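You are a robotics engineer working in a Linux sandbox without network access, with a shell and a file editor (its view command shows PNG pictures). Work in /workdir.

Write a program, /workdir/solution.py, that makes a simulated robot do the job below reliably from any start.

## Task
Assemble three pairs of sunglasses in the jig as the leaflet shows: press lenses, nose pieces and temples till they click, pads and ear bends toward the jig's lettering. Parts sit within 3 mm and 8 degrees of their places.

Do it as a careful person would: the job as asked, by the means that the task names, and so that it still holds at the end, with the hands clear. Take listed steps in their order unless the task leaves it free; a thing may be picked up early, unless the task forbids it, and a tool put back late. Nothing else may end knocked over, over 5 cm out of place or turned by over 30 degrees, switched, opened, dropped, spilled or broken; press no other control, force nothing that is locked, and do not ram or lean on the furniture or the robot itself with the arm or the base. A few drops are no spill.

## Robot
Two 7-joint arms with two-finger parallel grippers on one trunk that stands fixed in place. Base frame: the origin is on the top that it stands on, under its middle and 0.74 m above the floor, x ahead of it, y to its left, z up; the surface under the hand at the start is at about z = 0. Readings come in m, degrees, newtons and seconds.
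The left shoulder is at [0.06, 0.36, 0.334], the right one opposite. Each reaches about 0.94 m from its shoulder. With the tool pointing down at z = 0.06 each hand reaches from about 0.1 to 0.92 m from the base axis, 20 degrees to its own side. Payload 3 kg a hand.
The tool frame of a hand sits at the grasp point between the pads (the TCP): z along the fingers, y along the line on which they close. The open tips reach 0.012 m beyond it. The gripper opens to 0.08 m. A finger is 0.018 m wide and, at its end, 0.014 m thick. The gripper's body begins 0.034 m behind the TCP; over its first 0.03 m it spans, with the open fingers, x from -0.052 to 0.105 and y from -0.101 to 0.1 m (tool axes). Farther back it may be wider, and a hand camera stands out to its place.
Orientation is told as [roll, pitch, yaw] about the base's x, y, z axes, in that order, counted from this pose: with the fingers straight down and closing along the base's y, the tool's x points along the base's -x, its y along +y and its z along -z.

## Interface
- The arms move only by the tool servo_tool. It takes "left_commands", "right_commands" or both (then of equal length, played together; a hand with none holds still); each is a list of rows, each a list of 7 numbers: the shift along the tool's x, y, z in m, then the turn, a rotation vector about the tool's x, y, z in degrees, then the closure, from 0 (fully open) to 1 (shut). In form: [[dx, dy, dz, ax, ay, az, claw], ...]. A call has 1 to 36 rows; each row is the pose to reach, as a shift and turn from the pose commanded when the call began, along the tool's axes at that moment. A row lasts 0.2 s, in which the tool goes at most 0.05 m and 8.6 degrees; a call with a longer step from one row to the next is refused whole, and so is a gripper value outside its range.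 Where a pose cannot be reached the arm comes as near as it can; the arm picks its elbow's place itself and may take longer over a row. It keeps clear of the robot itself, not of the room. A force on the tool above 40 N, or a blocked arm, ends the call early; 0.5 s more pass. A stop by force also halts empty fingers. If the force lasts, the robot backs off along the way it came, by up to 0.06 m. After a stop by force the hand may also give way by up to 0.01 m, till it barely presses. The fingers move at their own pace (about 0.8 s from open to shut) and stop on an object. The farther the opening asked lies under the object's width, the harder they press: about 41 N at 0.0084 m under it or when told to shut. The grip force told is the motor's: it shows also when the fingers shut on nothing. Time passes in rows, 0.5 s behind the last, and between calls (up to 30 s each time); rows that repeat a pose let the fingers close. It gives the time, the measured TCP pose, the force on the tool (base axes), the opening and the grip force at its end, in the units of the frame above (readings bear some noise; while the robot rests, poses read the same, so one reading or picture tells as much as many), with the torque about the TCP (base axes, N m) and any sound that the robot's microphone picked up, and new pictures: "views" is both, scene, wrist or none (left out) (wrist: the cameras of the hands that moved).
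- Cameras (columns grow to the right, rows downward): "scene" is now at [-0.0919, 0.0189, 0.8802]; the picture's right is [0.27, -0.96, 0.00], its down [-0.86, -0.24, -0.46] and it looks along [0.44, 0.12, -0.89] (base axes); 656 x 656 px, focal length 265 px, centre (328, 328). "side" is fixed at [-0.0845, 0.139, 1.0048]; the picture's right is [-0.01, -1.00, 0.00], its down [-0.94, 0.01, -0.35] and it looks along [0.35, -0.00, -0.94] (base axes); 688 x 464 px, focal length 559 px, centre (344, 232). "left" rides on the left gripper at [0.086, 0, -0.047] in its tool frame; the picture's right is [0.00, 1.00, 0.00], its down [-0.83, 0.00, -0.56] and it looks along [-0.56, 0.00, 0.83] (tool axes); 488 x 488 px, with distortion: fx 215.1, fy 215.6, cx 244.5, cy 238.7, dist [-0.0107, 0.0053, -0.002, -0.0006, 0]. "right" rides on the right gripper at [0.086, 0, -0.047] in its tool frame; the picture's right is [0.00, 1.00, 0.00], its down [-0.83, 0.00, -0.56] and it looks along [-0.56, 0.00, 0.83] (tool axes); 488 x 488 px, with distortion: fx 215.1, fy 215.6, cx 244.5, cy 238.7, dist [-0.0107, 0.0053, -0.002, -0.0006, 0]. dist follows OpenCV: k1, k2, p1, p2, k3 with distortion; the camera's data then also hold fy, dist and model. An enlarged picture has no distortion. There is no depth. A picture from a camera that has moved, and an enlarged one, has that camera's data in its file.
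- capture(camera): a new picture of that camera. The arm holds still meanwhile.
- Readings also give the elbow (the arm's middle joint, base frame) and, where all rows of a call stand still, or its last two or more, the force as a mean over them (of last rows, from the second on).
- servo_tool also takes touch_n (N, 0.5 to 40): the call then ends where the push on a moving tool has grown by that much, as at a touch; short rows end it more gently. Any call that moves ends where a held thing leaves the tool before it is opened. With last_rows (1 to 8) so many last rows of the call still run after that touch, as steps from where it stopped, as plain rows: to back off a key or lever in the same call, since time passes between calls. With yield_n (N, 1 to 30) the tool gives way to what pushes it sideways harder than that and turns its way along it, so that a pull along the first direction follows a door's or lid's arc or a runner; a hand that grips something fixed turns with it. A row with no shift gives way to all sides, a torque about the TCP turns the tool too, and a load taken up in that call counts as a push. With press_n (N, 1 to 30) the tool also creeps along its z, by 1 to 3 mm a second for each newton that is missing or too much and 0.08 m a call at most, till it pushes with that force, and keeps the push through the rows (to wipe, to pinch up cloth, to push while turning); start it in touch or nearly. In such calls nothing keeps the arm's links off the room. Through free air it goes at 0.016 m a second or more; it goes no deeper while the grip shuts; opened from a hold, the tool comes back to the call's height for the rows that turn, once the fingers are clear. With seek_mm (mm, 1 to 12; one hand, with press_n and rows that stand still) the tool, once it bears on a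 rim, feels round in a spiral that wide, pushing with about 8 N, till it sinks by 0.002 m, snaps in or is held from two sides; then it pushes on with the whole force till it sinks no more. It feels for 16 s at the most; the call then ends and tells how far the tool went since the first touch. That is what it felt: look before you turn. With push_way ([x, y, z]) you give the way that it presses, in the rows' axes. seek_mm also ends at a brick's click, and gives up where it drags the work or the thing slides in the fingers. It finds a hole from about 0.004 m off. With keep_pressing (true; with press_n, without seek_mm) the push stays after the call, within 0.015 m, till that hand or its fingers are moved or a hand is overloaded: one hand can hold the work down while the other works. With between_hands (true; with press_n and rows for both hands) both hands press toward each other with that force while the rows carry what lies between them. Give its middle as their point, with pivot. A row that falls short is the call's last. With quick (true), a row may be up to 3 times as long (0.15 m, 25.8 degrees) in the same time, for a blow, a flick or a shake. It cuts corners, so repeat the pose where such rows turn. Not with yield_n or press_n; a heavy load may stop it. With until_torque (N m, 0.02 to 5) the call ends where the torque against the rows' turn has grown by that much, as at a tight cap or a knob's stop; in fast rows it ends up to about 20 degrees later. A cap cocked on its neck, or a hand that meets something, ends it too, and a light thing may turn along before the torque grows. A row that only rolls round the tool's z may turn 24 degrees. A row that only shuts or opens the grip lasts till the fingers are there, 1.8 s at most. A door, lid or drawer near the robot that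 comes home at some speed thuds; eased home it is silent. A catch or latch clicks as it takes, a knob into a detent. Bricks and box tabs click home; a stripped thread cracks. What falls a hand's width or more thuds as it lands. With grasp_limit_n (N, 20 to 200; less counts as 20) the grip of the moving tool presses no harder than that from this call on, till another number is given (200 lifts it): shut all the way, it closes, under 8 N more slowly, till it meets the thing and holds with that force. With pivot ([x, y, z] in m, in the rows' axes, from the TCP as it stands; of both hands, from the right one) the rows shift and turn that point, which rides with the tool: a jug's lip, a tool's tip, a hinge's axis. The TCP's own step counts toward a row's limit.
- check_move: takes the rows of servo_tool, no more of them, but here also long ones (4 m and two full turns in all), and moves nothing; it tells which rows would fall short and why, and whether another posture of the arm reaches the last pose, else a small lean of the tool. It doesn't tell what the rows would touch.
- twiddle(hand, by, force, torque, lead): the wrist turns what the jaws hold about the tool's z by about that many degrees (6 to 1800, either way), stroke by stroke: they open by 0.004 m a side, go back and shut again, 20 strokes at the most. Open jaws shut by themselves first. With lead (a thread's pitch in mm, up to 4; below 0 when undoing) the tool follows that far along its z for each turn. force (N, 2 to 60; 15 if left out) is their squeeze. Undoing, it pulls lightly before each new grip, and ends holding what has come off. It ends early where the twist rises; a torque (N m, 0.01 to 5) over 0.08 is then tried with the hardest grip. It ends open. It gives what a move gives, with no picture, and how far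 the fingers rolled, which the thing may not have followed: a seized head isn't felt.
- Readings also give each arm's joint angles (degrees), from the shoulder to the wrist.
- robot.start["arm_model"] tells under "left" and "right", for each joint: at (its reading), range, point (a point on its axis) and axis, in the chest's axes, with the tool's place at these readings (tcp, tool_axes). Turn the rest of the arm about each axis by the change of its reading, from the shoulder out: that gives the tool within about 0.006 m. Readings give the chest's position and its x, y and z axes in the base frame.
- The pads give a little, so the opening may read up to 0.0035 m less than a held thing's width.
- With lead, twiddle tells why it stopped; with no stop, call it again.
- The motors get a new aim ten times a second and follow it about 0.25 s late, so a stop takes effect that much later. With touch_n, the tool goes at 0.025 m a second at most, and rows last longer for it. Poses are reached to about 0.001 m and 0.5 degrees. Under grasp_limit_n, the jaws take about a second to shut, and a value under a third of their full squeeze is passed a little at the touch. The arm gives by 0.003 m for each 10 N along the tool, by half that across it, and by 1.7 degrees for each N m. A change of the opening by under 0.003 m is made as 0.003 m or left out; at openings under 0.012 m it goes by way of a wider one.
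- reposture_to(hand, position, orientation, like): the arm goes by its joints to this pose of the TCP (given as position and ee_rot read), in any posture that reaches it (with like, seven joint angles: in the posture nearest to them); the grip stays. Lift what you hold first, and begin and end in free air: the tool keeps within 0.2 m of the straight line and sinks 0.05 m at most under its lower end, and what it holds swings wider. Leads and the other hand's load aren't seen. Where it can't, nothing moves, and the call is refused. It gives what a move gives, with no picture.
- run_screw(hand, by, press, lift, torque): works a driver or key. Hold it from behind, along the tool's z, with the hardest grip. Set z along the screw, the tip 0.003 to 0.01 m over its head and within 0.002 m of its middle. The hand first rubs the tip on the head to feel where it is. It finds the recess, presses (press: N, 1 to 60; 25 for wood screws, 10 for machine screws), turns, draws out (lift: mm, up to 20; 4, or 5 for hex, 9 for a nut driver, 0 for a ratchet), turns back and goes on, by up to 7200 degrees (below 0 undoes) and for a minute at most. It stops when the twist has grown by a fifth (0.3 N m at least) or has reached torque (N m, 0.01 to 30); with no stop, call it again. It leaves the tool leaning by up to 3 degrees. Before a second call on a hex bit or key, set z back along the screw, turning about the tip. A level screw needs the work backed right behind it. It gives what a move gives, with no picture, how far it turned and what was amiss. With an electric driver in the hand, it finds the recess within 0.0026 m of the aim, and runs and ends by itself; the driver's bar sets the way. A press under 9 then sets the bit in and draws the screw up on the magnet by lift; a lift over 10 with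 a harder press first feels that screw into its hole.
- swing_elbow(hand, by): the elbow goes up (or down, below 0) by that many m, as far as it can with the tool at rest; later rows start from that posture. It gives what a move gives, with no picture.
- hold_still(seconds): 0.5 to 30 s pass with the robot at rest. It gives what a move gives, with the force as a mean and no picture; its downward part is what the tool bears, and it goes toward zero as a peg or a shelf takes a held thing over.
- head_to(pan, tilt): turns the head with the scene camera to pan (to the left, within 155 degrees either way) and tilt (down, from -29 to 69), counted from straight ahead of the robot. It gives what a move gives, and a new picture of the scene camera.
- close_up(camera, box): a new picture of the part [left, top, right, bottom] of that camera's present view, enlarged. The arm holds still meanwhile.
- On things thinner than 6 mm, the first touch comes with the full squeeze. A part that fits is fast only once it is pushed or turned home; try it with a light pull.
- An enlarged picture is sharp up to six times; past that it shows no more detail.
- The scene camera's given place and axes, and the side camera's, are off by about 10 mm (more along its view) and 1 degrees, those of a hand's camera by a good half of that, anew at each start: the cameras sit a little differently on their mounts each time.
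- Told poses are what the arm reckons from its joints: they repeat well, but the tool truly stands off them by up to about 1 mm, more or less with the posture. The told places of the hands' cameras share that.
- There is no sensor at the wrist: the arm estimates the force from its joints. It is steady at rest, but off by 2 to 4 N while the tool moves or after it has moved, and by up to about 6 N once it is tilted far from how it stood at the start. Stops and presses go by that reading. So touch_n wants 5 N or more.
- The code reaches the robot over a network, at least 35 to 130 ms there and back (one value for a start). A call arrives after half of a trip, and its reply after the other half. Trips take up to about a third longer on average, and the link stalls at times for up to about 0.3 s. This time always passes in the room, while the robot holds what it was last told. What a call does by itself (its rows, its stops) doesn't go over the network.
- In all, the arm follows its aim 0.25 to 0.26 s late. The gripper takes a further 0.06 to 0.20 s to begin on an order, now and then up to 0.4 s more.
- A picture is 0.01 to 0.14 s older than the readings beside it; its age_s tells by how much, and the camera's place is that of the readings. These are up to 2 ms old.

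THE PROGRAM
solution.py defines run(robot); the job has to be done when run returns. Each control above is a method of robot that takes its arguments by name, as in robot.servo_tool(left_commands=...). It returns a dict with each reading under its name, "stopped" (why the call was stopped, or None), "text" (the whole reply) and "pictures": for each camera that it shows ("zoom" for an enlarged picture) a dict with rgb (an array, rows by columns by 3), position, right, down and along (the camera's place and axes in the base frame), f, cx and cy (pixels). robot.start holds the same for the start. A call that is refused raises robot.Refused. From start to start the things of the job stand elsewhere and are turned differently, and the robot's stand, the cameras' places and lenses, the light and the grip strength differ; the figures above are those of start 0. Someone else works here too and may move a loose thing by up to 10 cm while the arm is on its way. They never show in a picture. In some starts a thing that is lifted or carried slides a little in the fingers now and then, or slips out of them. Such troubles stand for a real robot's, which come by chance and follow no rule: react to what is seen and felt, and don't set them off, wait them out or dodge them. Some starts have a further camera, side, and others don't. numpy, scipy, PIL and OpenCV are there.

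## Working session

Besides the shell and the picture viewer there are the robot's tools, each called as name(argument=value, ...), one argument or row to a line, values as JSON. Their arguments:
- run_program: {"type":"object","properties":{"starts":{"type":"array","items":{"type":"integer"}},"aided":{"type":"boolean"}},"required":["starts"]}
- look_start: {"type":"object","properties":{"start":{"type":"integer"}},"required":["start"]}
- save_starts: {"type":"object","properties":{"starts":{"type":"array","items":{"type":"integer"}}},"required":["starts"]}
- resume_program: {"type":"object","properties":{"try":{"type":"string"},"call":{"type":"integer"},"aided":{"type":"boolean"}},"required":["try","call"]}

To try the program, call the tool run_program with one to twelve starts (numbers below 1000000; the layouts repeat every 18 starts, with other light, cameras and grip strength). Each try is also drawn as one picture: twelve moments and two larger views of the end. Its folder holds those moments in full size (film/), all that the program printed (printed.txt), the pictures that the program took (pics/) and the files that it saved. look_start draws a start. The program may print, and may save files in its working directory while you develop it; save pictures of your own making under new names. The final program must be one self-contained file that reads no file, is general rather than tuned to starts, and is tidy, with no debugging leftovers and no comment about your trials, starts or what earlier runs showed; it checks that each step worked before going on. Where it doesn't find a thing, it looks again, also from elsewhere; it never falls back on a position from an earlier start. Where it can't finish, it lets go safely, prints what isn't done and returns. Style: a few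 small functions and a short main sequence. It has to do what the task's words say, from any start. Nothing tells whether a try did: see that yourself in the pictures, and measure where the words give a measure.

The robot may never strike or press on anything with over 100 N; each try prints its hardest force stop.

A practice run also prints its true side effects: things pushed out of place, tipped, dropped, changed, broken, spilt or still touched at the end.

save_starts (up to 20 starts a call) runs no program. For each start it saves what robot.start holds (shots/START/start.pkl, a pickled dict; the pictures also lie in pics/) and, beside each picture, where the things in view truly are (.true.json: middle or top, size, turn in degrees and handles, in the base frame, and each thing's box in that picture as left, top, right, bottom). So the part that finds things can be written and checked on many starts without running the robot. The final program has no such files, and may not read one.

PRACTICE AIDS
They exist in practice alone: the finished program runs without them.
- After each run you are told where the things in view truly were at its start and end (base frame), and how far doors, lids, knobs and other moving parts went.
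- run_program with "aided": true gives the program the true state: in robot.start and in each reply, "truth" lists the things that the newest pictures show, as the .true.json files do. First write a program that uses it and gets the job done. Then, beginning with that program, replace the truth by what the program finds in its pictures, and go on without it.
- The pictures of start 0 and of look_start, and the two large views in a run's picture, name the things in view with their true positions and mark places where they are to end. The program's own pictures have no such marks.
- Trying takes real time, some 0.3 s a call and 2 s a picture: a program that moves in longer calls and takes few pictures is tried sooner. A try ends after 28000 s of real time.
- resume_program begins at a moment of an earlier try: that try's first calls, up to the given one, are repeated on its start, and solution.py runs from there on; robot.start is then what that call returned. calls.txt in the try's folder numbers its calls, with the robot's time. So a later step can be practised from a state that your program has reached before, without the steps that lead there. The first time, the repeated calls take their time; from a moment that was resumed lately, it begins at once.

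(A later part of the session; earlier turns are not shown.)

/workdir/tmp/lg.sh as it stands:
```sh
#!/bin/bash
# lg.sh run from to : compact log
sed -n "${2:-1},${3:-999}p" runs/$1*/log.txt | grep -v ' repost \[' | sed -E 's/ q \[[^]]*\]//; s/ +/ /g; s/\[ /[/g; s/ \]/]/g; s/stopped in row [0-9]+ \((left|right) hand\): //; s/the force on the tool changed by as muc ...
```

```bash
cd /workdir && cat src/70_cell.py
```

```text
# ---------------------------------------------------------------- looking about

POLE = Shape(solid(lathe(-20, 0, [(75, 0), (75, 900)]))).cloud(15)
SPOTS = [(x, y, 14) for y in range(-375, 376, 150) for x in (-200, -50, 100)]
SPOTS += [(250, y, 14) for y in (375, 225, -225, -375)] + [(x, 510, 14) for x in (-200, -50, 100, 250)]
SPOTS += [(-330, y, 14) for y in range(-375, 511, 150)]


class Cell:
    """The two arms, and what is known of the things before them. One arm works while the other is parked."""

    def __init__(self, robot):
        self.arms = [Arm(robot, name) for name in ('left', 'right')]
        self.arm, self.jig, self.leaflet, self.heights = None, None, None, None
        self.fixtures, self.parts = np.zeros((0, 3)), []

    def room(self, arm, passed=None):
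        """The room that an arm has, once the other one has made way if it can."""
        clouds, other = [part.cloud() for part in self.parts if part not in (passed, arm.held)], self.other(arm)
        body = other.body(other.parked if other is self.arm and not other.held else other.joints)
        return Room(arm, np.vstack([self.fixtures, POLE, *clouds, arm.foot, body]))

    def other(self, arm):
        return self.arms[arm is self.arms[0]]

    def blockers(self, passed=None):
        """The tall things that may hide something, as (shape, pose) pairs."""
        temples = [(part.kind.shape, part.pose) for part in self.parts
                   if part.stands() and part not in (passed, self.arm.held)]
        return [(LEAFLET, self.jig @ self.leaflet), (HOLDERS, self.jig), *temples]

    def park(self, arm):
        travel(Stop(arm, arm.parking, arm.parking, arm.parked), self.room(arm))

    def go(self, stop):
        if self.arm and stop.arm is not self.arm:
            self.park(self.arm)
        self.arm = stop.arm
        travel(stop, self.room(stop.arm))

    def switch_cost(self, arm):
        return 0 if arm is self.arm else 1.5

    def viewpoint(self, point, radius, distance, slant=0, heading=None, unlike=(), arms=None, turning=150):
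        """A stop from which a camera sees a ball: at about a slant and a heading, and unlike some pictures."""
        options, room = [], cache(self.room)
        for arm, yaw, pitch, aside in product(arms or self.arms, yaws(45), (-15, 0, 17, 34), (0, -17, -34)):
            attitude = yaw @ turn('y', pitch) @ DOWN
            camera = attitude @ arm.camera @ arm.mount
            sight = (camera @ turn('x', -aside))[:3, 2]
            pose = frame(point - distance * sight - place(camera)) @ attitude
            if abs(aside) + np.degrees(np.arctan(radius / distance)) < 47:
                cost = sum(8 * np.exp(-(angle(sight, point - place(other.camera)) / 25) ** 2) for other in unlike)
                cost += abs(angle(-sight, UP) - slant) / 20 + norm(twist(inv(arm.pose) @ pose)[3:]) / turning
                cost += 0 if heading is None else angle(sight * (1, 1, 0), heading) / 30 - 4 * sight[2]
                options.append((cost + reach_estimate(arm, pose) + self.switch_cost(arm), (arm, pose)))

        def price(arm, pose):
            return room(arm).around_hand(pose[None], 30)[0] > 25 and room(arm).posture(pose, pose, arm.joints)

        if offer := cheapest(options, price):
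            return offer[1]
        raise Mishap('no camera can be brought to a place')

    def look(self, point, radius, distance, passed=None, **wishes):
        """Brings a camera to a ball and takes a picture of it. A view that cannot be reached gives way to another."""
        try:
            self.go(self.viewpoint(point, radius, distance, **wishes))
        except Mishap:
            self.go(self.viewpoint(point, radius, distance, **wishes))
        return self.arm.snap(point, radius, self.blockers(passed))

    def glance(self, point, radius, line):
        """A picture of a ball along a level line, taken by the idle arm while the working one stays."""
        arm = self.other(self.arm)
        heading = line * np.sign(line[:2] @ (point[:2] - arm.base))
        try:
            travel(self.viewpoint(point, radius, 340, 50, heading, arms=[arm]), self.room(arm))
            return arm.snap(point, radius, [*self.blockers(), self.arm.outline()])
        finally:
            self.park(arm)

    def set_jig(self, pose):
        self.jig, self.heights = pose, relief([(STATION, pose)])
        cloud = np.vstack([STATION.cloud(3), HOLDERS.cloud(3), SURROUNDINGS.cloud(15), apply(self.leaflet, LEAFLET.cloud(6))])
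        self.fixtures = apply(pose, cloud[cloud[:, 2] > 1])

    def find_station(self):
        """Finds the jig with its trays, and the leaflet behind it, in views from high up."""
        pictures, found = [], []
        for y in (100, -100, 300, -300):
            point = np.array([430, y, 10])
            self.go(self.viewpoint(point, 500, 550))
            pictures.append(self.arm.snap())
            for pose in matches(STATION, (0, 9), yaws(4), pictures[-1], point, 350, 4)[:3]:
                pose = fit(STATION, pose, pictures[-1:], (6, 6, 6, 1, 1, 2, 6), 2)
                found.append((support(STATION, pose, pictures[-1], 2), pose))
            mark, pose = max(found, key=first)
            if mark > .45 and y < 0:
                break
        if mark < .3:
            raise Mishap('the jig was not found')
        sheets = [fit(SHEET, pose @ shift(x, y), pictures, (8, 15, .1, .1, .1, 3, 0), 2, np.eye(4))
                  for x, y in product((145, 170), range(-140, 141, 35))]
        sheet = max(sheets, key=lambda sheet: sum(support(SHEET, sheet, picture, 2) for picture in pictures))
        self.leaflet = level(inv(pose) @ sheet, 0)
        self.set_jig(level(pose, 0))
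        self.parts = [Part(TEMPLE['cream'], self.jig @ slot, 0) for slot in RACK]

    def calibrate(self, arm):
        """Finds how a hand's camera truly sits, from views of the jig and of the fingers."""
        pictures, views, greys = [], [], []
        while len(views) < 6 and len(pictures) < 9:
            pictures.append(self.look(place(self.jig), 175, 290, slant=30, unlike=pictures, arms=[arm]))
            pose = fit(JIG, self.jig, pictures[-1:], (8, 8, 8, 1, 1, 1, 4), .8)
            pose = polish(JIG, pose, pictures[-1:], (10, 10, 10, 3, 3, 3, 0), .55)
            if support(JIG, pose, pictures[-1], .55) > .5:
                views.append((pictures[-1].camera, pose))
                greys.append(np.median(skin_colours(NESTS, pose, pictures[-1]), 0))
        if len(views) < 4:
            raise Mishap(f'the {arm.name} camera does not show the jig')
        mount, _ = solve_mount(self.jig, views, [])
        arm.jaws(30)
        picture, fingers = arm.snap(place(arm.pose), 30), Shape(*finger_solids(30))
        picture.camera, picture.blockers = inv(arm.pose) @ picture.camera, []
        pose = fit(fingers, picture.camera @ inv(picture.camera @ mount), [picture], (1, 1, 1, 1, 1, 1, 0), .2)
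        pose = polish(fingers, pose, [picture], (5, 5, 5, 2, 2, 2, 0), .15)
        arm.mount, jig = solve_mount(self.jig, views, [(picture.camera, pose)])
        arm.grey = np.median(greys, 0)
        arm.jaws(80)
        self.set_jig(jig)

    def read_rack(self):
        """Tells which temples stand in the rack."""
        middle, pictures = apply(self.jig, HOLDERS.middle + (0, 10, 60))[0], []
        for _ in range(2):
            pictures.append(self.look(middle, 150, 320, slant=45, unlike=pictures))
            pictures[-1].blockers = pictures[-1].blockers[:3]
        self.parts = [part for part in self.parts if part.seat or not part.stands()]
        for slot in RACK:
            pose = fit(TEMPLE['cream'].shape, self.jig @ slot, pictures, (.4, .4, .3, .7, .7, .7, 0), .6, np.eye(4))
            part = max((Part(kind, pose, merit(kind, pose, pictures)) for kind in TEMPLE.values()), key=lambda part: part.merit)
            if part.merit > part.kind.sure / 2:
                self.parts.append(part)

    def is_known(self, found, passed=None):
        return any(part.kind is found.kind and part is not passed and norm(part.middle() - found.middle()) < 10
                   for part in self.parts)

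    def buries(self, part):
        """Tells whether a part would stick in the jig or in a tray."""
        return np.quantile(self.heights(part.cloud()), .1) < -2.5

    def inspect(self, part):
        """Measures a lying part from two sides. Tells whether it was there."""
        kind, middle, pictures = part.kind, part.middle(), []
        for _ in range(2):
            pictures.append(self.look(middle, kind.shape.radius + 22, 170 + kind.shape.radius, part,
                                      slant=15, unlike=pictures, turning=40 if pictures else 150))
        if kind in LENS.values() and norm(middle - place(self.jig)) < 150:
            pictures += [silhouette(picture, kind.tint) for picture in pictures]
        found = sightings(kind, pictures, middle, 20, 1, [part.pose])
        found = [new for new in found if new.merit > kind.sure and not self.is_known(new, part) and not self.buries(new)]
        if found:
            lift = np.clip(-self.heights(found[0].cloud()).min(), 0, 1.5)
            part.pose, part.merit = shift(z=lift) @ found[0].pose, found[0].merit
        return bool(found)

    def missing(self):
        return [kind for kind in KINDS if sum(part.kind is kind for part in self.parts) < kind.count]

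    def scan(self, spot):
        """Looks for the missing parts round a spot, and more closely at those that are unclear or tilted."""
        picture = self.look(spot, 165, 380)
        for kind in self.missing():
            doubted = []
            for part in sightings(kind, [picture], spot, 80, kind.count):
                fresh = all(norm(part.middle() - middle) > 15 for middle in doubted) and not self.is_known(part)
                if fresh and part.merit > .6 * kind.sure and kind in self.missing():
                    doubted.append(part.middle())
                    if part.merit > 1.4 * kind.sure and abs(part.pose[2, 2]) > .95 or self.inspect(part):
                        self.parts.append(part)

    def search(self, near=None):
        """Looks over the table, from near a point on, until all parts are known."""
        if set(self.missing()) & set(TEMPLE.values()):
            self.read_rack()
        spots = apply(self.jig, SPOTS)
        for spot in spots if near is None else spots[np.argsort(norm(spots - near, axis=1))]:
            if self.missing() and spot[0] > 0:
                with suppress(Mishap):
                    self.scan(spot)

    def prepare(self):
        for arm in self.arms:
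            arm.rise(450)
        for arm in self.arms:
            self.park(arm)
        self.find_station()
        for arm in sorted(self.arms, key=self.switch_cost):
            self.calibrate(arm)
        self.search()
        for part in self.parts:
            part.may_have_tumbled = False
```

```bash
cd /workdir && cat src/80_job.py
```

```text
# ---------------------------------------------------------------- taking and placing

Plan = namedtuple('Plan', 'twin grip goal source target')
ABOVE = shift(z=5)


def approach_with(room, pose, kind, grip, joints_before):
    return room.approach(pose, hand_boxes(grip.width, grip.opening), joints_before, kind.box, pose @ inv(grip.pose))


def leaning(kind, poses, grip, leans):
    """Poses tipped by each of some turns of the hand, as low as before or as low as the hand lets them come."""
    tipped = poses @ (grip.pose @ leans @ inv(grip.pose))[:, None]
    tipped[..., 2, 3] += np.maximum(lowest(poses, kind.hull) - lowest(tipped, kind.hull), 4 - lowest(tipped @ grip.pose, PALM))
    return tipped


def plan_move(cell, part, goals, leans, costs=0, rough=False):
    """The best way to carry a part to one of some goal poses with one of some leans, or None."""
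    kind, room = part.kind, cache(lambda arm: cell.room(arm, part))
    costs = costs + norm(twist(leans), axis=1)[:, None] / 8

    def estimates(arm, grip):
        tipped = leaning(kind, goals, grip, leans)
        fall = lowest(tipped, kind.hull) - lowest(goals, kind.hull)
        return costs + np.where(fall < 35 * rough + .1, fall / 2, np.inf) + reach_estimate(arm, tipped @ grip.pose)

    def price_target(source, twin, grip, lean, choice):
        goal = leaning(kind, goals[[choice]], grip, leans[[lean]])[0, 0]
        offer = approach_with(room(source.arm), ABOVE @ goal @ grip.pose, kind, grip, source.joints)
        return offer and (offer[0], Plan(twin, grip, goal, source, offer[1]))

    def price(arm, twin, grip):
        pose = part.pose @ twin @ grip.pose
        offer = approach_with(room(arm), pose, kind, grip, arm.joints)
        if not offer or clearance(pose[None], hand_boxes(0, 0)[:5], part.cloud())[0] < 0:
            return None
        table = estimates(arm, grip)
        ends = zip(*np.unravel_index(np.argsort(table, None)[:40], table.shape))
        best = cheapest([(table[end], (offer[1], twin, grip, *end)) for end in ends], price_target, 2)
        return best and (offer[0] + best[0] - table.min(), best[1])

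    choices = [*product(kind.twins, kind.grips), *product([np.eye(4)], part.rough_grips() if rough else [])]
    options = [(grip.cost + cell.switch_cost(arm) + reach_estimate(arm, part.pose @ twin @ grip.pose), (arm, twin, grip))
               for arm, (twin, grip) in product(cell.arms, choices)]
    best = cheapest([(cost + estimates(arm, grip).min(), (arm, twin, grip))
                     for cost, (arm, twin, grip) in options if cost < np.inf], price, 6)


def take(cell, part, plan):
    """Grips a part and lifts it."""
    arm, kind, grip = plan.source.arm, part.kind, plan.grip
    cell.go(plan.source)
    arm.jaws(grip.opening)
    picture = arm.snap(part.middle(), kind.shape.radius + 15, cell.blockers(part))
    pose = fit(kind.shape, part.pose, [picture], (1, 1, .5, .5, .5, 1.5, 0), max(kind.grain, .35))
    if merit(kind, pose, [picture]) < .5 * kind.sure or norm(apply(pose, kind.shape.middle) - part.middle()) > 3.5:
        raise Gone(part, 'is no longer where it was')
    goal = pose @ plan.twin @ grip.pose
    if arm.lower(goal) < kind.slack:
        arm.jaws(0, grasp_limit_n=kind.force)
    if not -max(2.5, grip.width / (3 if grip.rough else 4.5)) < arm.width - grip.width < 2.5:
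        arm.failures.append(goal)
        let_go(arm, grip.opening, plan.source)
        raise Mishap(f'the fingers missed a {kind.name}')
    x, _, z = place(inv(goal) @ arm.pose)
    arm.held, arm.grip = part, grip._replace(pose=grip.pose @ shift(x, 0, z), width=arm.width)
    arm.origin = plan.source._replace(pose=arm.pose), pose @ plan.twin
    arm.rise(plan.source.hover[2, 3])


def let_go(arm, opening, stop):
    arm.release(opening)
    arm.rise(stop.hover[2, 3])


def seeming_shift(shape, pose, picture):
    """How far off a thing seems in a picture, as a motion in the base frame. It is nothing where it is unclear."""
    grain = .55 if shape is JIG else .3
    seen = fit(shape, pose, [picture], (1.2, 1.2, .5, .15, .15, .3, 0), grain)
    return seen @ inv(pose) if support(shape, seen, picture, grain) > .3 else np.eye(4)


def measure_hold(arm, others=()):
    """Finds how the held part lies in the fingers."""
    part, kind = arm.held, arm.held.kind
    pictures = [arm.snap(part.middle(), kind.shape.radius + 8), *others]
    poses = [fit(kind.shape, part.pose, pictures, spread, kind.grain / 1.5, arm.grip.pose)
             for spread in ((1, .5, .5, .4, 1.5, 1, 0), (3, .5, 3, 1.5, 8, 2, 0))]
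    marks = [merit(kind, pose, pictures) for pose in poses]
    part.pose = poses[int(marks[1] > 1.15 * marks[0])]
    arm.grip = arm.grip._replace(pose=inv(part.pose) @ arm.pose)


def line_up(cell, goal):
    """Measures the held part, and the jig or a lens's front, from above a goal. Returns the goal as found.

    A temple is also seen from the side."""
    arm, part, others = cell.arm, cell.arm.held, []
    fronts = [(front.kind.shape, front.pose) for front in cell.parts if front.seat and front.kind in FRONT.values()
              and part.kind in LENS.values() and norm(place(front.pose - goal)) < 40]
    picture = arm.snap(place(goal), 115, [*cell.blockers(), (part.kind.shape, part.pose)])
    error = seeming_shift(*[*fronts, (JIG, cell.jig)][0], picture)
    if part.stands():
        others.append(cell.glance(place(part.pose), 115, arm.pose[:3, 1]))
        others[0].camera = error @ inv(seeming_shift(JIG, cell.jig, others[0])) @ others[0].camera
    if not arm.grip.rough:
        measure_hold(arm, others)
    return error @ goal


def check_side(cell):
    """Holds a lens edge-on before the parked hand's camera, where its bulge tells which way up it is."""
    arm, other, lens = cell.arm, cell.other(cell.arm), cell.arm.held
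    shown = frame(place(other.pose @ other.camera)) @ turn('yz', 29, -45 * np.sign(other.base[1])) @ shift(400)
    poses = [pose for pose in shown @ yaws(90) @ arm.grip.pose if abs(pose[:3, 1] @ shown[:3, 0]) < .5]
    offer = cheapest([(reach_estimate(arm, pose), (pose, pose, arm.joints)) for pose in poses], cell.room(arm).posture)
    if not offer:
        raise Mishap(f'a {lens.kind.name} cannot be shown to the camera')
    cell.go(offer[1])
    marks = np.zeros(2)
    for tilt in turns('y', (-6, -3, 0, 3, 6)):
        arm.glide(shown @ tilt @ inv(shown) @ offer[1].pose)
        picture = other.snap(lens.middle(), 40, [arm.outline()])
        poses = [fit(lens.kind.shape, lens.pose @ flip, [picture], (1.5, 1.5, 1.5, 2, 2, 1, 0), .25) for flip in lens.kind.flips]
        marks += [support(lens.kind.shape, pose, picture, .25) for pose in poses]
    lens.may_have_tumbled = False
    if marks[1] > marks[0]:
        flip = lens.kind.flips[1]
        arm.grip, arm.origin = arm.grip._replace(pose=flip @ arm.grip.pose), (arm.origin[0], arm.origin[1] @ flip)
        raise Mishap(f'a {lens.kind.name} lies upside down')


def set_on(cell, stop, goal, gap):
    """Lowers the held part from a stop until it touches within a gap above a goal. Returns the stop that served."""
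    arm, kind = cell.arm, cell.arm.held.kind
    cell.go(stop)
    for _ in range(3):
        pose = line_up(cell, goal) @ arm.grip.pose
        if np.abs(twist(inv(stop.pose) @ ABOVE @ pose)).max() > 8:
            if not (offer := approach_with(cell.room(arm), ABOVE @ pose, kind, arm.grip, arm.joints)):
                break
            cell.go(stop := offer[1])
            continue
        try:
            if arm.lower(shift(z=-2) @ pose) < gap + 2:
                return stop
        except Gone as gone:
            if gone.part.pose[2, 3] - goal[2, 3] < gap and not gone.part.stands():
                return stop
            raise
        arm.rise(stop.hover[2, 3])
    arm.failures.append(stop.pose)
    raise Mishap(f'a {kind.name} does not go down')


def put_down(cell, stop, goal):
    let_go(cell.arm, cell.arm.grip.opening, set_on(cell, stop, goal, 8))


def ground_plan(cell, part, height):
    """The places of all that reaches above a height round a part, to be searched."""
    points = np.vstack([cell.room(arm, part).points for arm in cell.arms])
    return KDTree(points[(points[:, 2] > height) & (points[:, 2] < 200), :2])


def site_costs(cell, part, middles):
    """How awkward some places would be for a part: far off, hard to reach or hemmed in."""
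    costs = (1, .5) @ np.sort([reach_estimate(arm, frame(middles) @ DOWN) for arm in cell.arms], 0)
    for height, wanted, weight in ((0, 60, 1.5), (10, 55, 4), (40, 150, 6)):
        costs += weight * np.maximum(0, 1 - ground_plan(cell, part, height).query(middles[:, :2])[0] / wanted)
    return costs + norm(middles - part.middle(), axis=1) / 500


def free_places(cell, part):
    """Poses in which to leave a part for a while, on the table or a temple in the rack.

    Each comes with its cost and with the lean from which the part still falls into it."""
    kind, low = part.kind, ground_plan(cell, part, 0)

    def best(goals, steadiness):
        costs = site_costs(cell, part, apply(goals, kind.shape.middle)[:, 0]) + angle(goals[:, :3, 2], UP) / 6
        return [(goals[k], costs[k], steadiness) for k in np.argsort(costs)[:48]]

    places, chosen = [place(other.pose) for other in cell.parts], []
    slots = [slot for slot in cell.jig @ RACK if norm(places - place(slot), axis=1).min() > 15]
    if slots and kind in TEMPLE.values():
        chosen += best(np.array(slots), 0)
    spots = cell.jig @ [shift(x, y) @ yaw for x, y, yaw in product(range(-245, 240, 40), range(-380, 500, 40), yaws(45))]
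    for rest in kind.rests:
        lying = rest @ shift(*-kind.shape.middle)
        x, y, z = apply(lying, kind.cloud).T
        goals = spots @ shift(z=-z.min()) @ lying
        goals = goals[low.query(apply(goals, kind.cloud[::15])[..., :2], distance_upper_bound=30)[0].min(1) > 28]
        chosen += best(goals, np.degrees(np.arctan(min(np.ptp(x), np.ptp(y)) / 2 / (z.mean() - z.min()))) - 5)
    return map(np.array, zip(*chosen))


def set_aside(cell, part):
    """Moves a part to a free place from where it is easy to take, and turns it upright as far as one grip can."""
    goals, costs, steadiness = free_places(cell, part)
    leans = np.array([0, *np.outer((10, 20, 30, 40, 55, 70, 78), (-1, 1)).flat])
    plan = plan_move(cell, part, goals, turns('y', leans), np.where(abs(leans[:, None]) > steadiness, np.inf, costs), True)
    if not plan:
        return nudge(cell, part)
    take(cell, part, plan)
    part.may_have_tumbled |= angle(plan.goal[:3, 2], UP) > 45
    put_down(cell, plan.target, plan.goal)


def put_back(cell):
    """Returns the held part to where it was taken from."""
    arm, (stop, pose) = cell.arm, cell.arm.origin
    with suppress(Mishap):
        put_down(cell, stop._replace(pose=ABOVE @ stop.pose), pose)
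    if arm.held:
        cell.go(stop)
        arm.lower(stop.pose)
        let_go(arm, arm.grip.opening, stop)


def fingertips(cell, point, tilts):
    """Yields (cost, arm, pose) for the ways to bring shut fingertips down on a point."""
    present = level(cell.arm.aim @ DOWN, 0)
    for arm, yaw, tilt in product(cell.arms, yaws(30), tilts):
        pose = frame(point, (present @ yaw)[:3, :3]) @ turn('y', tilt) @ DOWN @ shift(5.5 * np.sign(tilt), 0, -12)
        cost = abs(tilt) / 8 + norm(twist(inv(arm.pose) @ pose)[3:]) / 100 + cell.switch_cost(arm)
        yield cost + reach_estimate(arm, pose), arm, pose


def press_home(cell, part, spot):
    """Presses on a part with the shut fingertips, above a spot. Tells whether it clicked."""
    room = cache(lambda arm: cell.room(arm, part))
    ways = fingertips(cell, spot + UP * part.kind.cloud[:, 2].max(), range(-30, 31, 15))
    offer = cheapest([(cost, (arm, ABOVE @ pose)) for cost, arm, pose in ways],
                     lambda arm, pose: room(arm).approach(pose, hand_boxes(0, 0), arm.joints))
    if not offer:
        raise Mishap(f'a {part.kind.name} cannot be pressed where it lies')
    stop, arm = offer[1], offer[1].arm
    arm.jaws(0)
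    cell.go(stop)
    arm.snapped = False
    if arm.lower(shift(z=-7) @ stop.pose) > 5.7 or not arm.press():
        arm.failures.append(stop.pose)
    arm.rise(stop.hover[2, 3])
    return arm.snapped


def strokes(cell, part):
    """Yields (cost, start, way) for fingertips that shove a part a short way, where nothing holds it back."""
    cloud, others = part.cloud(), [(other.kind.shape, other.pose) for other in cell.parts if other is not part]
    heights, low = relief([(STATION, cell.jig), *cell.blockers(part), *others]), cloud[:, 2].min()
    ways = np.vstack([oval(0, 0, 0, length, length, count=18) for length in (40, 65)])
    for way, cost in zip(ways, site_costs(cell, part, part.middle() + ways)):
        gaps = heights(cloud + np.linspace(0, way, 25)[:, None]).min(1)
        for height in np.linspace(low + 1, cloud[:, 2].max() - 2.5, 4) if gaps.min() > gaps[0] - 1 else []:
            rear = min(cloud[cloud[:, 2] > height + 1.5], key=way.dot)
            aside = abs(np.cross(unit(way), rear - part.middle())[2])
            yield cost + aside / 10 + (height - low) / 15, np.r_[rear[:2], height] - 17 * unit(way), way + 5 * unit(way)


def nudge(cell, part):
    """Shoves a part that cannot be gripped where it lies."""
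    room, hand = cache(cell.room), hand_boxes(0, 0)

    def price(arm, pose, way):
        poses = frame(np.linspace(0, way, 8)) @ pose
        if clearance(poses, hand, room(arm, part).points).min() > .5 and room(arm, part).approach(poses[-1], hand, arm.joints):
            offer = room(arm).approach(pose, hand, arm.joints)
            return offer and (offer[0], (offer[1], way))

    offer = cheapest([(cost + more, (arm, pose, way)) for cost, start, way in strokes(cell, part)
                      for more, arm, pose in fingertips(cell, start, range(-45, 46, 15))], price)
    if not offer:
        raise Mishap(f'a {part.kind.name} cannot be moved from where it lies')
    stop, way = offer[1]
    stop.arm.jaws(0)
    cell.go(stop)
    stop.arm.failures.append(stop.pose)
    if stop.arm.lower(stop.pose) < 2:
        stop.arm.glide(frame(way) @ stop.pose, 3, touch_n=10)
        part.pose = frame(.85 * place(stop.arm.pose - stop.pose)) @ part.pose
    stop.arm.rise(stop.hover[2, 3])


# ---------------------------------------------------------------- the job

def seat_pose(cell, seat):
    return cell.jig @ shift(*seat.place)


def loose(cell, kind=None):
    return [part for part in cell.parts if kind in (part.kind, None) and not part.seat]


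def in_the_way(cell, part, goal, margin=5):
    """The loose parts that lie on a part, or within a margin of where it is to go. A front would wall small ones in."""
    here, there = KDTree(part.cloud()[:, :2]), KDTree(apply(goal, part.kind.cloud)[:, :2])

    def hinders(other):
        points = other.cloud()
        gaps, nearest = here.query(points[:, :2])
        covers = (gaps < 1.5).any() and np.median((points[:, 2] - part.cloud()[nearest, 2])[gaps < 1.5]) > 0
        walled = part.kind in FRONT.values() and other.kind not in FRONT.values()
        return there.query(points[:, :2])[0].min() < margin + 15 * walled or covers and not part.stands()

    return [other for other in loose(cell) if other is not part and not other.stands() and hinders(other)]


def misfit(part, goal):
    """How far any point of a part is from where it would be at a pose."""
    return min(norm(apply(part.pose @ twin, part.kind.cloud) - apply(goal, part.kind.cloud), axis=1).max()
               for twin in part.kind.twins)


def measure(cell, part):
    if not part.stands() and not cell.inspect(part):
        raise Gone(part, 'is no longer where it was')


def make_fast(cell, part, seat):
    """Checks a front in its nest, or presses another part until it clicks. One that will not may be upside down."""
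    goal, clicks = seat_pose(cell, seat), part.kind not in FRONT.values()
    if not (clicks and press_home(cell, part, place(goal))):
        measure(cell, part)
        if misfit(part, goal) > 3.5:
            raise Mishap(f'a {part.kind.name} does not lie on its seat')
        if clicks and not press_home(cell, part, place(goal)):
            part.pose = part.pose @ NOSE.flips[part.kind is NOSE]
            raise Mishap(f'a {part.kind.name} did not click')
    part.pose, part.seat = goal, seat


def insert(cell, part, seat, plan):
    """Carries a part to its seat and makes it fast."""
    arm = plan.source.arm
    take(cell, part, plan)
    if part.may_have_tumbled and part.kind in LENS.values():
        check_side(cell)
    arm.snapped = False
    stop = set_on(cell, plan.target, plan.goal, part.kind.gap)
    if part.stands() and not arm.press():
        arm.rise(stop.hover[2, 3])
        raise Mishap(f'a {part.kind.name} did not click')
    let_go(arm, arm.grip.opening, stop)
    if arm.snapped and part.kind not in FRONT.values():
        part.pose, part.seat = plan.goal, seat
    else:
        make_fast(cell, part, seat)


def work_on(cell, seat):
    """Fills a seat, or does what has to be done before it can be filled."""
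    if not loose(cell, seat.kind):
        return cell.search()
    goal = seat_pose(cell, seat)
    part = min(loose(cell, seat.kind),
               key=lambda part: (misfit(part, goal) > 10, part.tries // 2, len(in_the_way(cell, part, goal))))
    part.tries += 1
    hindrances = in_the_way(cell, part, goal)
    if not hindrances:
        measure(cell, part)
        if misfit(part, goal) < 3.5 and part.tries % 2:
            return make_fast(cell, part, seat)
        if plan := plan_move(cell, part, goal[None], turns('x', part.kind.leans)):
            return insert(cell, part, seat, plan)
        hindrances = in_the_way(cell, part, goal, 30) + in_the_way(cell, part, part.pose, 15) * (part.tries > 1)
    if hindrances:
        part = min(hindrances, key=lambda other: other.tries)
        part.tries += 1
        measure(cell, part)
    set_aside(cell, part)


def recover(cell, mishap):
    """Frees the hand after a mishap, and looks for a part that has gone."""
    cell.arm.rise(cell.arm.pose[2, 3] + 20)
    if cell.arm.held:
        put_back(cell)
    if isinstance(mishap, Gone):
        cell.parts.remove(mishap.part)
        cell.search(mishap.part.middle())


def open_seats(cell, seats):
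    return [seat for seat in seats if seat not in [part.seat for part in cell.parts]]


def do_step(cell, seats):
    """Fills the seats of one of the leaflet's steps, those first that nothing is in the way of."""
    tries = Counter()

    def trouble(seat):
        goal = seat_pose(cell, seat)
        return tries[seat] // 3 + min([len(in_the_way(cell, part, goal)) for part in loose(cell, seat.kind)], default=9)

    while open_seats(cell, seats):
        seat = min(open_seats(cell, seats), key=trouble)
        tries[seat] += 1
        if tries[seat] > 12:
            raise Mishap(f'gave up on a {seat.kind.name}')
        try:
            work_on(cell, seat)
        except Mishap as mishap:
            print(f'Trying again: {mishap}.')
            with suppress(Gone):
                recover(cell, mishap)


def run(robot):
    cell = Cell(robot)
    try:
        cell.prepare()
        for seats in STEPS:
            do_step(cell, seats)
    except Mishap as mishap:
        print(f'Stopped: {mishap}.')
    undone = [f'{seat.kind.name} of the {seat.colour} pair' for seats in STEPS for seat in open_seats(cell, seats)]
    print('Not done: ' + ', '.join(undone) if undone else 'All three pairs are assembled.')
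    with suppress(Mishap):
        cell.park(cell.arm)
```

```bash
cd /workdir && cat dev/hooks.py; cat dev/sum.sh dev/lg.sh dev/ed.py
```

```text
# ================================================================ DEV HOOKS
import os, pickle, time, traceback, sys
np.set_printoptions(suppress=True, linewidth=200, precision=1)
_G = dict(n=0, t=0, pic=0, truth=None, quiet=0, cell=None)
def say(*a):
    with open('log.txt', 'a') as f: f.write('%4d %5.0f %4.0f ' % (_G['n'], _G['t'], time.process_time()) + ' '.join(str(x) for x in a) + '\n')
def _show(T): return '%s%s' % (place(T).round(1), Rotation.from_matrix(T[:3, :3]).as_euler('xyz', degrees=True).round(1))
def _rel(T):
    c = _G['cell']; return _show(T if c is None or c.jig is None else inv(c.jig) @ T)
class _Proxy:
    def __init__(s, r): s.r, s.start, s.Refused = r, r.start, r.Refused
    def __getattr__(s, name):
        def call(**kw):
            try: r = getattr(s.r, name)(**kw)
            except s.r.Refused as e:
                _G['n'] += 1; say('   REFUSED', name, str(e)[:200], {k: np.round(v, 3) for k, v in kw.items() if k in ('position', 'like')}); raise
            _G['n'] += 1; _G['t'] = r.get('t', _G['t'])
            if r.get('truth') is not None: _G['truth'] = r['truth']
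            if name != 'close_up':
                h = kw.get('hand') or ('left' if 'left_commands' in kw else 'right')
                extra = [l for l in r['text'].split('\n') if l and not l.startswith(('left_', 'right_', 't:', 'chest', 'head', 'truth', 'left joints', 'right joints', 'stopped in', 'stops so'))]
                say('   .', name[:5], h[0], {k: v for k, v in kw.items() if k.endswith('_n') or k.endswith('_mm')} or '', np.array(r[h + '_position']) * 1e3, np.array(r[h + '_ee_rot']).round().astype(int),
                    'F', np.array(r[h + '_contact_force']).round().astype(int), 'w%.1f' % (r[h + '_gripper_width'] * 1e3), 'q%s' % np.array(r[h + '_joint angles']).round().astype(int) if name[0] == 'r' else '',
                    ' | '.join(extra)[:200], ('STOP ' + r['stopped'][-110:]) if r['stopped'] else '')
            return r
        return call
def _wrap(owner, name, after=None, before=None):
    f = getattr(owner, name) if owner else globals()[name]
    def g(*a, **k):
        if before: before(*a, **k)
        r = f(*a, **k)
        if after: after(r, *a, **k)
        return r
    setattr(owner, name, g) if owner else globals().__setitem__(name, g)
def _snapped(P, arm, *a, **k):
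    _G['pic'] += 1; P.id = _G['pic']; os.makedirs('p', exist_ok=True)
    pickle.dump(dict(png=cv2.imencode('.jpg', P.image[:, :, ::-1], [1, 96])[1], camera=P.camera, focal=P.focal, centre=P.centre, grey=P.grey, tool=arm.pose, hand=arm.name,
                     blockers=[(s.triangles, T) for s, T in P.blockers], truth=_G['truth']), open('p/%d.pkl' % P.id, 'wb'))
    say('   pic', P.id, arm.name[0])
def _name(shape):
    return next((k.name for k in KINDS if k.shape is shape), 'JIG' if shape is JIG else 'STATION' if shape is STATION else 'SHEET' if shape is SHEET else 'fingers')
def _fitted(T, shape, guess, pictures, *a, **k):
    with open('fits.pkl', 'ab') as f: pickle.dump((_name(shape), [p.id for p in pictures], guess, T, a), f)
    if not _G['quiet']: say('  fit', _name(shape), [p.id for p in pictures], _rel(T), 'd', twist(inv(guess) @ T), 'sup %.2f' % support(shape, T, pictures[0], .45))
def _true(part):
    key = part.kind.name.replace(' front', ' sunglass').replace(' temple', ' click')
    T = [t for t in _G['truth'] or [] if key in t['name']]
    if not T: return ''
    t = min(T, key=lambda t: norm(np.array(t['centre']) * 1e3 - part.middle()))
    return 'TRUE d%s tilt %s' % (part.middle() - np.array(t['centre']) * 1e3, t['tilt'])
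def _hush(*a, **k): _G['quiet'] += 1
def _sighted(found, kind, pictures, *a, **k):
    _G['quiet'] -= 1
    with open('sight.pkl', 'ab') as f: pickle.dump((kind.name, [p.id for p in pictures], [(p.merit, p.pose) for p in found]), f)
    if found and (found[0].merit > .1 or len(pictures) > 1):
        say('  sight', kind.name, [p.id for p in pictures], ' '.join('%.2f' % p.merit for p in found), _rel(found[0].pose), _true(found[0]))
def _planned(plan, cell, part, *a, **k):
    say(' plan', part.kind.name, plan and '%s cost %.1f open %d pick %s put %s' % (plan.source.arm.name, plan.grip.cost, plan.grip.opening, _rel(plan.source.pose @ DOWN), _rel(plan.target.pose @ DOWN)))
def _state(cell, seat):
    say('WORK', seat.kind.name, seat.colour, seat.place)
    os.makedirs('s', exist_ok=True)
    pickle.dump(dict(jig=cell.jig, leaflet=cell.leaflet, arm=cell.arm and cell.arm.name, arms=[(a.mount, a.grey, a.claw, a.aim, a.joints) for a in cell.arms], pic=_G['pic'], n=_G['n'],
                     parts=[(p.kind.name, p.pose, p.merit, p.seat and (p.seat.colour, p.seat.place), p.tries) for p in cell.parts], tumbled=[p.may_have_tumbled for p in cell.parts]), open('s/%d.pkl' % _G['n'], 'wb'))
_wrap(None, 'silhouette', lambda r, p, *a: setattr(r, 'id', p.id)); _wrap(Arm, 'snap', _snapped); _wrap(None, 'fit', _fitted); _wrap(None, 'sightings', _sighted, _hush); _wrap(None, 'plan_move', _planned); _wrap(None, 'work_on', None, _state)
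_wrap(Cell, '__init__', lambda r, c, *a: _G.update(cell=c))
_wrap(Cell, 'calibrate', lambda r, c, arm: say('CALIB', arm.name, twist(arm.mount).round(2).tolist(), _show(c.jig), arm.grey))
_wrap(Cell, 'read_rack', lambda r, c: say('RACK', [(p.kind.name[:3], round(float(p.merit), 2)) for p in c.parts]))
_wrap(Cell, 'search', lambda r, c, *a: say('SEARCHED missing', [k.name for k in c.missing()]))
_wrap(None, 'measure_hold', lambda r, arm, *a: say(' HOLD', arm.held.kind.name, twist(inv(_G['g0']) @ arm.grip.pose)), lambda arm, *a: _G.update(g0=arm.grip.pose))
_wrap(Arm, 'lower', lambda r, arm, goal: arm.held and say(' GAP', arm.held.kind.name, '%.1f' % (r - 2)))
_wrap(None, 'press_home', lambda r, c, part, *a: say(' PRESSED', part.kind.name, r))
_wrap(None, 'insert', lambda r, c, part, *a: say('DONE', part.kind.name, _rel(part.pose)))
_wrap(None, 'nudge', None, lambda c, part: say(' ASIDE', 'NUDGE'))
_wrap(None, 'set_aside', None, lambda c, part: say(' ASIDE', part.kind.name))
def print(*a): say('PRINT', *a); a[0].startswith('Trying') or sys.stdout.write(' '.join(map(str, a))[:90] + '\n')
def _modes(mode):
    """practice faults: flip = lenses put upside down, dropX = parts let fall while carried"""
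    R = np.random.default_rng(_G['start']); all_steps = list(STEPS); dropped = Counter()
    if mode == 'flip':
        STEPS[:] = all_steps[:2]
        def spoil(cell, seats):
            for kind in LENS.values() if seats is all_steps[1] else []:
                try:
                    part = max(loose(cell, kind), key=lambda p: p.pose[2, 2]); say('WORK spoil', kind.name)
                    measure(cell, part); set_aside(cell, part); measure(cell, part)
                    part.pose = shift(z=-1.2) @ part.pose @ kind.flips[1]; set_aside(cell, part); part.may_have_tumbled = True
                except Mishap as m: say('PRINT spoil', m); recover(cell, m)
        _wrap(None, 'do_step', None, spoil)
    if mode.startswith('drop'):
        k = 'FLNT'.index(mode[4]); STEPS[:] = [all_steps[i] for i in sorted({0, k})]
        def drop(cell, stop, goal, gap):
            arm = cell.arm; part = arm.held
            if gap < 8 and part.kind in [s.kind for s in all_steps[k]] and dropped[part.kind] < (3 if k == 2 else 1) and sum(dropped.values()) < 3:
                dropped[part.kind] += 1; blend = R.uniform(0, 1)
                joints = arm.joints + blend * (stop.joints - arm.joints); pose = arm.chain.forward(joints[None])[0][0]
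                pose = shift(z=25) @ pose @ turn('y', R.uniform(-25, 25)); joints = arm.chain.solve(pose, joints[None])[0][0]
                cell.go(Stop(arm, pose, pose, joints)); say('PRINT DROP', part.kind.name)
                arm.robot.servo_tool(**{arm.name + '_commands': [[0] * 6 + [max(0, 1 - (arm.width + 25) / 80)]] * 3}); arm.play([arm.aim] * 6)
        _wrap(None, 'set_on', None, drop)
def _which(robot):
    """the start's number, by its saved first picture"""
    best = (9, 0)
    for n in dict(l.split() for l in open('/workdir/tmp/modes.txt')):
        S = pickle.load(open(f'/workdir/shots/{n}/start.pkl', 'rb'))
        best = min(best, (sum(np.abs(np.subtract(S['pictures'][c]['position'], robot.start['pictures'][c]['position'])).sum() for c in ('left', 'right', 'scene')), int(n)))
    return best[1] if best[0] < .001 else 0
_run = run
def run(robot):
    proxy = _Proxy(robot); _G['start'] = _which(robot)
    _modes(dict(l.split() for l in open('/workdir/tmp/modes.txt')).get(str(_G['start']), ''))
    if os.path.exists('/workdir/tmp/resume.txt'):
        folder, n = open('/workdir/tmp/resume.txt').read().split()
        S = pickle.load(open(f'/workdir/runs/{folder}/s/{n}.pkl', 'rb')); first = pickle.load(open(f'/workdir/runs/{folder}/start.pkl', 'rb'))
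        _G.update(n=S['n'], pic=S['pic']); proxy.start = first
        def prepare(c):
            c.leaflet = S['leaflet']; c.set_jig(S['jig']); c.arm = next((a for a in c.arms if a.name == S['arm']), None)
            for a, (a.mount, a.grey, a.claw, a.aim, _) in zip(c.arms, S['arms']): a.read(robot.start)
            for name, pose, m, seat, tries in S['parts']:
                p = Part(next(k for k in KINDS if k.name == name), pose, m); p.tries = tries; p.may_have_tumbled = S.get('tumbled', [0] * 99)[len(c.parts)]; c.parts.append(p)
                p.seat = seat and next(s for step in STEPS for s in step if s.kind is p.kind and (s.colour, s.place[1]) == (seat[0], seat[1][1]))
        Cell.prepare = prepare
    else:
        pickle.dump(dict(robot.start), open('start.pkl', 'wb'))
    try: _run(proxy)
    except Exception:
        say(traceback.format_exc()); sys.stdout.write(traceback.format_exc()[-600:])
    say('END')
#!/bin/bash
# sum.sh RUN [FROM [TO]]: one-line-per-job summary
awk -v a=${2:-0} -v b=${3:-99999} '$1+0>=a && $1+0<=b' /workdir/runs/$1/log.txt | python3 -c "
import sys,re
o=''
for l in sys.stdin:
    w=l.split(None,3)
    if len(w)<4: continue
    t=w[3].strip()
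    if t.startswith('WORK'): o+='\n%s %s:'%(w[0],' '.join(t.split()[1:3]))
    elif t.startswith('plan'):
        m=re.search(r'(left|right) cost (\S+)',t); o+=' '+(m[1][0].upper()+m[2] if m else 'noplan')
    elif t.startswith('ASIDE'): o+=' aside(%s)'%t[6:]
    elif t.startswith('GAP'): o+=' g'+t.split()[-1]
    elif t.startswith('PRESSED'): o+=' P'+t.split()[-1][0]
    elif t.startswith('DONE'): o+=' ok'
    elif t.startswith('PRINT'): o+=' [%s]'%t[6:].replace('Trying again: ','')[:55]
    elif t.startswith('SEARCHED'): o+=' S'+t[17:]
    elif t.startswith('REFUSED'): o+=' REF'
    elif 'STOP' in t and ('40 N' in t or 'block' in t or 'force' in t and 'touch' not in t): o+=' !%s'%w[0]
    elif t.startswith('Traceback'): o+=' CRASH'
import os
L=o.split('\n')
if not os.environ.get('ALL'): L=[l for l in L if not re.fullmatch(r'\d+ [a-z ]+: [LR][\d.]+ g-?[\d.]+( PT)? ok',l)]
print('\n'.join(L))"
#!/bin/bash
# lg.sh RUN FROM TO [all]: the log between two call numbers
awk -v a=$2 -v b=$3 '$1+0>=a && $1+0<=b' /workdir/runs/$1/log.txt | if [ -n "$4" ]; then cat; else grep -v '   \. \|   pic'; fi | cut -c1-5,16-${W:-170} | sed 's/  */ /g'
def sub(f,a,b,n=1):
    import glob
    f=glob.glob(f'/workdir/src/{f}*')[0] if '/' not in f else f
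    s=open(f).read(); assert a in s,(f,a); open(f,'w').write(s.replace(a,b,n))
def between(f,a,b,new):
    import glob
    f=glob.glob(f'/workdir/src/{f}*')[0] if '/' not in f else f
    s=open(f).read(); i=s.index(a); j=s.index(b,i+1) if b else len(s); open(f,'w').write(s[:i]+new+s[j:])
```

```bash
cd /workdir && for s in 37 39 41 47 44; do echo "=== $s"; dev/sum.sh 030_start$s | cut -c1-220; done
```

```text
=== 37
 S[]
132 cream front: L3.8 !149 [the fingers missed a cream front.]
151 cream front: L3.8 REF !183 [the left arm was stopped on its way.] !184 !185 g-1.4
194 cream front: REF L3.8 REF [a cream front slipped out of the fingers.] REF !241 S[]
313 cream front: L3.8 REF REF [the left arm found no way.] g-1.6
356 cream front: L3.8 !383 [the fingers missed a cream front.]
387 cream front: L3.8 REF g4.1 g4.8 g4.3 [a cream front does not go down.] REF REF REF REF [Stopped: the left arm found no way.] [Not done: cream front of the cream pair, cream temple o]
=== 39
 S[]
160 cream front: R0.2 REF g-0.1 ok
222 cream temple: L0.2 [DROP cream temple] [a cream temple slipped out of the fingers.] S[]
285 cream temple: R5.5 REF g0.9 ok
321 red temple: R0.2 [DROP red temple] [a red temple slipped out of the fingers.] S[]
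379 red temple: noplan aside(red temple) noplan aside(NUDGE)
397 red temple: noplan aside(red temple) noplan aside(NUDGE)
408 red temple: noplan aside(red temple) noplan aside(NUDGE)
422 black temple: R0.2 [DROP black temple] [a black temple slipped out of the fingers.] S[]
477 black temple: noplan aside(black temple) L5.2 g-1.2
504 black temple: noplan aside(black temple) L4.2 g17.3 g17.4 g17.0 [a black temple does not go down.] g0.2
573 black temple: noplan aside(black temple) L5.0 g1.0
608 red temple: R4.8 g6.6 g1.4 ok
659 black temple: R0.5 g1.8 ok [All three pairs are assembled.]
=== 41
 REF S[]
358 green lens: L0.0 g5.0 !388 PT ok
389 green lens: REF REF noplan aside(green lens) noplan aside(NUDGE) REF
404 green lens: [a green lens is no longer where it was.] REF REF REF S[]
419 green lens: REF REF L1.0 REF REF REF [the left arm found no way.]
438 green lens: REF L4.8 REF REF REF [the fingers missed a green lens.]
460 green lens: REF REF L0.8 REF REF [the fingers missed a green lens.]
483 green lens: REF L4.8 REF REF REF [the fingers missed a green lens.]
503 green lens: REF REF L1.0 REF REF REF [the left arm found no way.]
523 green lens: REF L4.8 REF REF REF [the fingers missed a green lens.]
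543 green lens: REF REF R0.8 REF REF [the fingers missed a green lens.]
570 green lens: REF R4.8 REF REF [the fingers missed a green lens.]
596 green lens: REF L1.0 REF REF REF [the left arm found no way.]
619 green lens: REF L4.8 REF REF REF REF [the fingers missed a green lens.] [Stopped: gave up on a green lens.] [Not done: green lens of the black pair, nose piece of t]
=== 47
 S[]
150 cream front: aside(red front) L0.0 g0.1
206 red front: aside(nose piece) R0.0 g-0.3
287 blue lens: L0.0 g4.0 !315 PT ok
316 blue lens: noplan aside(blue lens) noplan aside(NUDGE)
328 blue lens: [a blue lens is no longer where it was.] S[]
341 blue lens: noplan aside(blue lens) L4.1 g4.4
365 brown lens: L0.0 g3.3 !396 PT ok
473 green lens: L0.0 g4.2 !494 !505 PT ok
555 nose piece: L0.5 REF g2.2 PT ok
593 nose piece: REF REF noplan aside(nose piece) L4.0 REF [the fingers missed a nose piece.]
613 nose piece: noplan aside(nose piece) L4.3 REF [the fingers missed a nose piece.]
666 nose piece: L2.0 REF [the fingers missed a nose piece.]
683 nose piece: REF REF noplan aside(nose piece) L4.5 g-1.3
800 red temple: R0.2 REF g0.8 ok
829 red temple: R0.2 [a red temple slipped out of the fingers.] S[]
852 red temple: noplan aside(red temple) noplan aside(NUDGE)
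865 red temple: noplan aside(red temple) R4.2 [the right arm found no way.]
895 black temple: R0.5 [a black temple slipped out of the fingers.] S[]
927 black temple: noplan aside(black temple) L4.0 g0.1
980 red temple: noplan aside(red temple) R4.5 g-0.4
1014 red temple: noplan aside(red temple) noplan aside(NUDGE)
1027 red temple: noplan aside(red temple) R4.2 REF g46.1 g45.9 g46.1 [a red temple does not go down.] g1.0
1098 red temple: noplan aside(red temple) L4.2 [the fingers missed a red temple.]
1124 red temple: noplan aside(red temple) R4.5 g15.5 g16.2 g16.1 [a red temple does not go down.] g2.7
1194 red temple: noplan aside(red temple) R4.5 g17.1 g17.0 g15.3 [a red temple does not go down.] g-0.5
1265 red temple: noplan aside(red temple) noplan aside(NUDGE)
1285 red temple: noplan aside(red temple) R5.0 [the fingers missed a red temple.]
1305 red temple: noplan aside(red temple) noplan aside(NUDGE) [Stopped: gave up on a red temple.] [Not done: red temple of the red pair]
=== 44
 S[]
181 black front: aside(nose piece) L0.0 g0.1
231 nose piece: R0.0 [DROP nose piece] [a nose piece slipped out of the fingers.] S[]
257 nose piece: noplan aside(nose piece) R3.3 g0.9
280 nose piece: R0.0 [DROP nose piece] [a nose piece slipped out of the fingers.] S[]
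336 nose piece: R0.0 [DROP nose piece] [a nose piece slipped out of the fingers.] S[]
358 nose piece: L1.0 REF [the fingers missed a nose piece.]
378 nose piece: L1.0 REF [the fingers missed a nose piece.]
400 nose piece: noplan aside(nose piece) R4.3 g2.3
468 nose piece: [a nose piece is no longer where it was.] S[]
479 nose piece: noplan aside(nose piece) R4.9 g4.1
502 nose piece: L0.0 g-0.1 PF PF [a nose piece did not click.]
556 nose piece: L1.0 REF [the fingers missed a nose piece.]
577 nose piece: L1.0 REF [the fingers missed a nose piece.]
597 nose piece: noplan aside(nose piece) R5.2 g3.5
627 nose piece: noplan aside(nose piece) L4.6 g1.9
657 nose piece: L1.0 REF [the fingers missed a nose piece.]
679 nose piece: L1.0 REF [the fingers missed a nose piece.]
701 nose piece: L0.0 g7.5 g6.7 g6.5 [a nose piece does not go down.] g1.7
744 nose piece: L0.0 g4.4 g5.6 g2.4 PT ok
788 nose piece: L1.0 REF [the fingers missed a nose piece.]
809 nose piece: L1.0 REF [the fingers missed a nose piece.]
829 nose piece: L1.0 REF REF [the fingers missed a nose piece.] [Stopped: gave up on a nose piece.] [Not done: nose piece of the cream pair]
```

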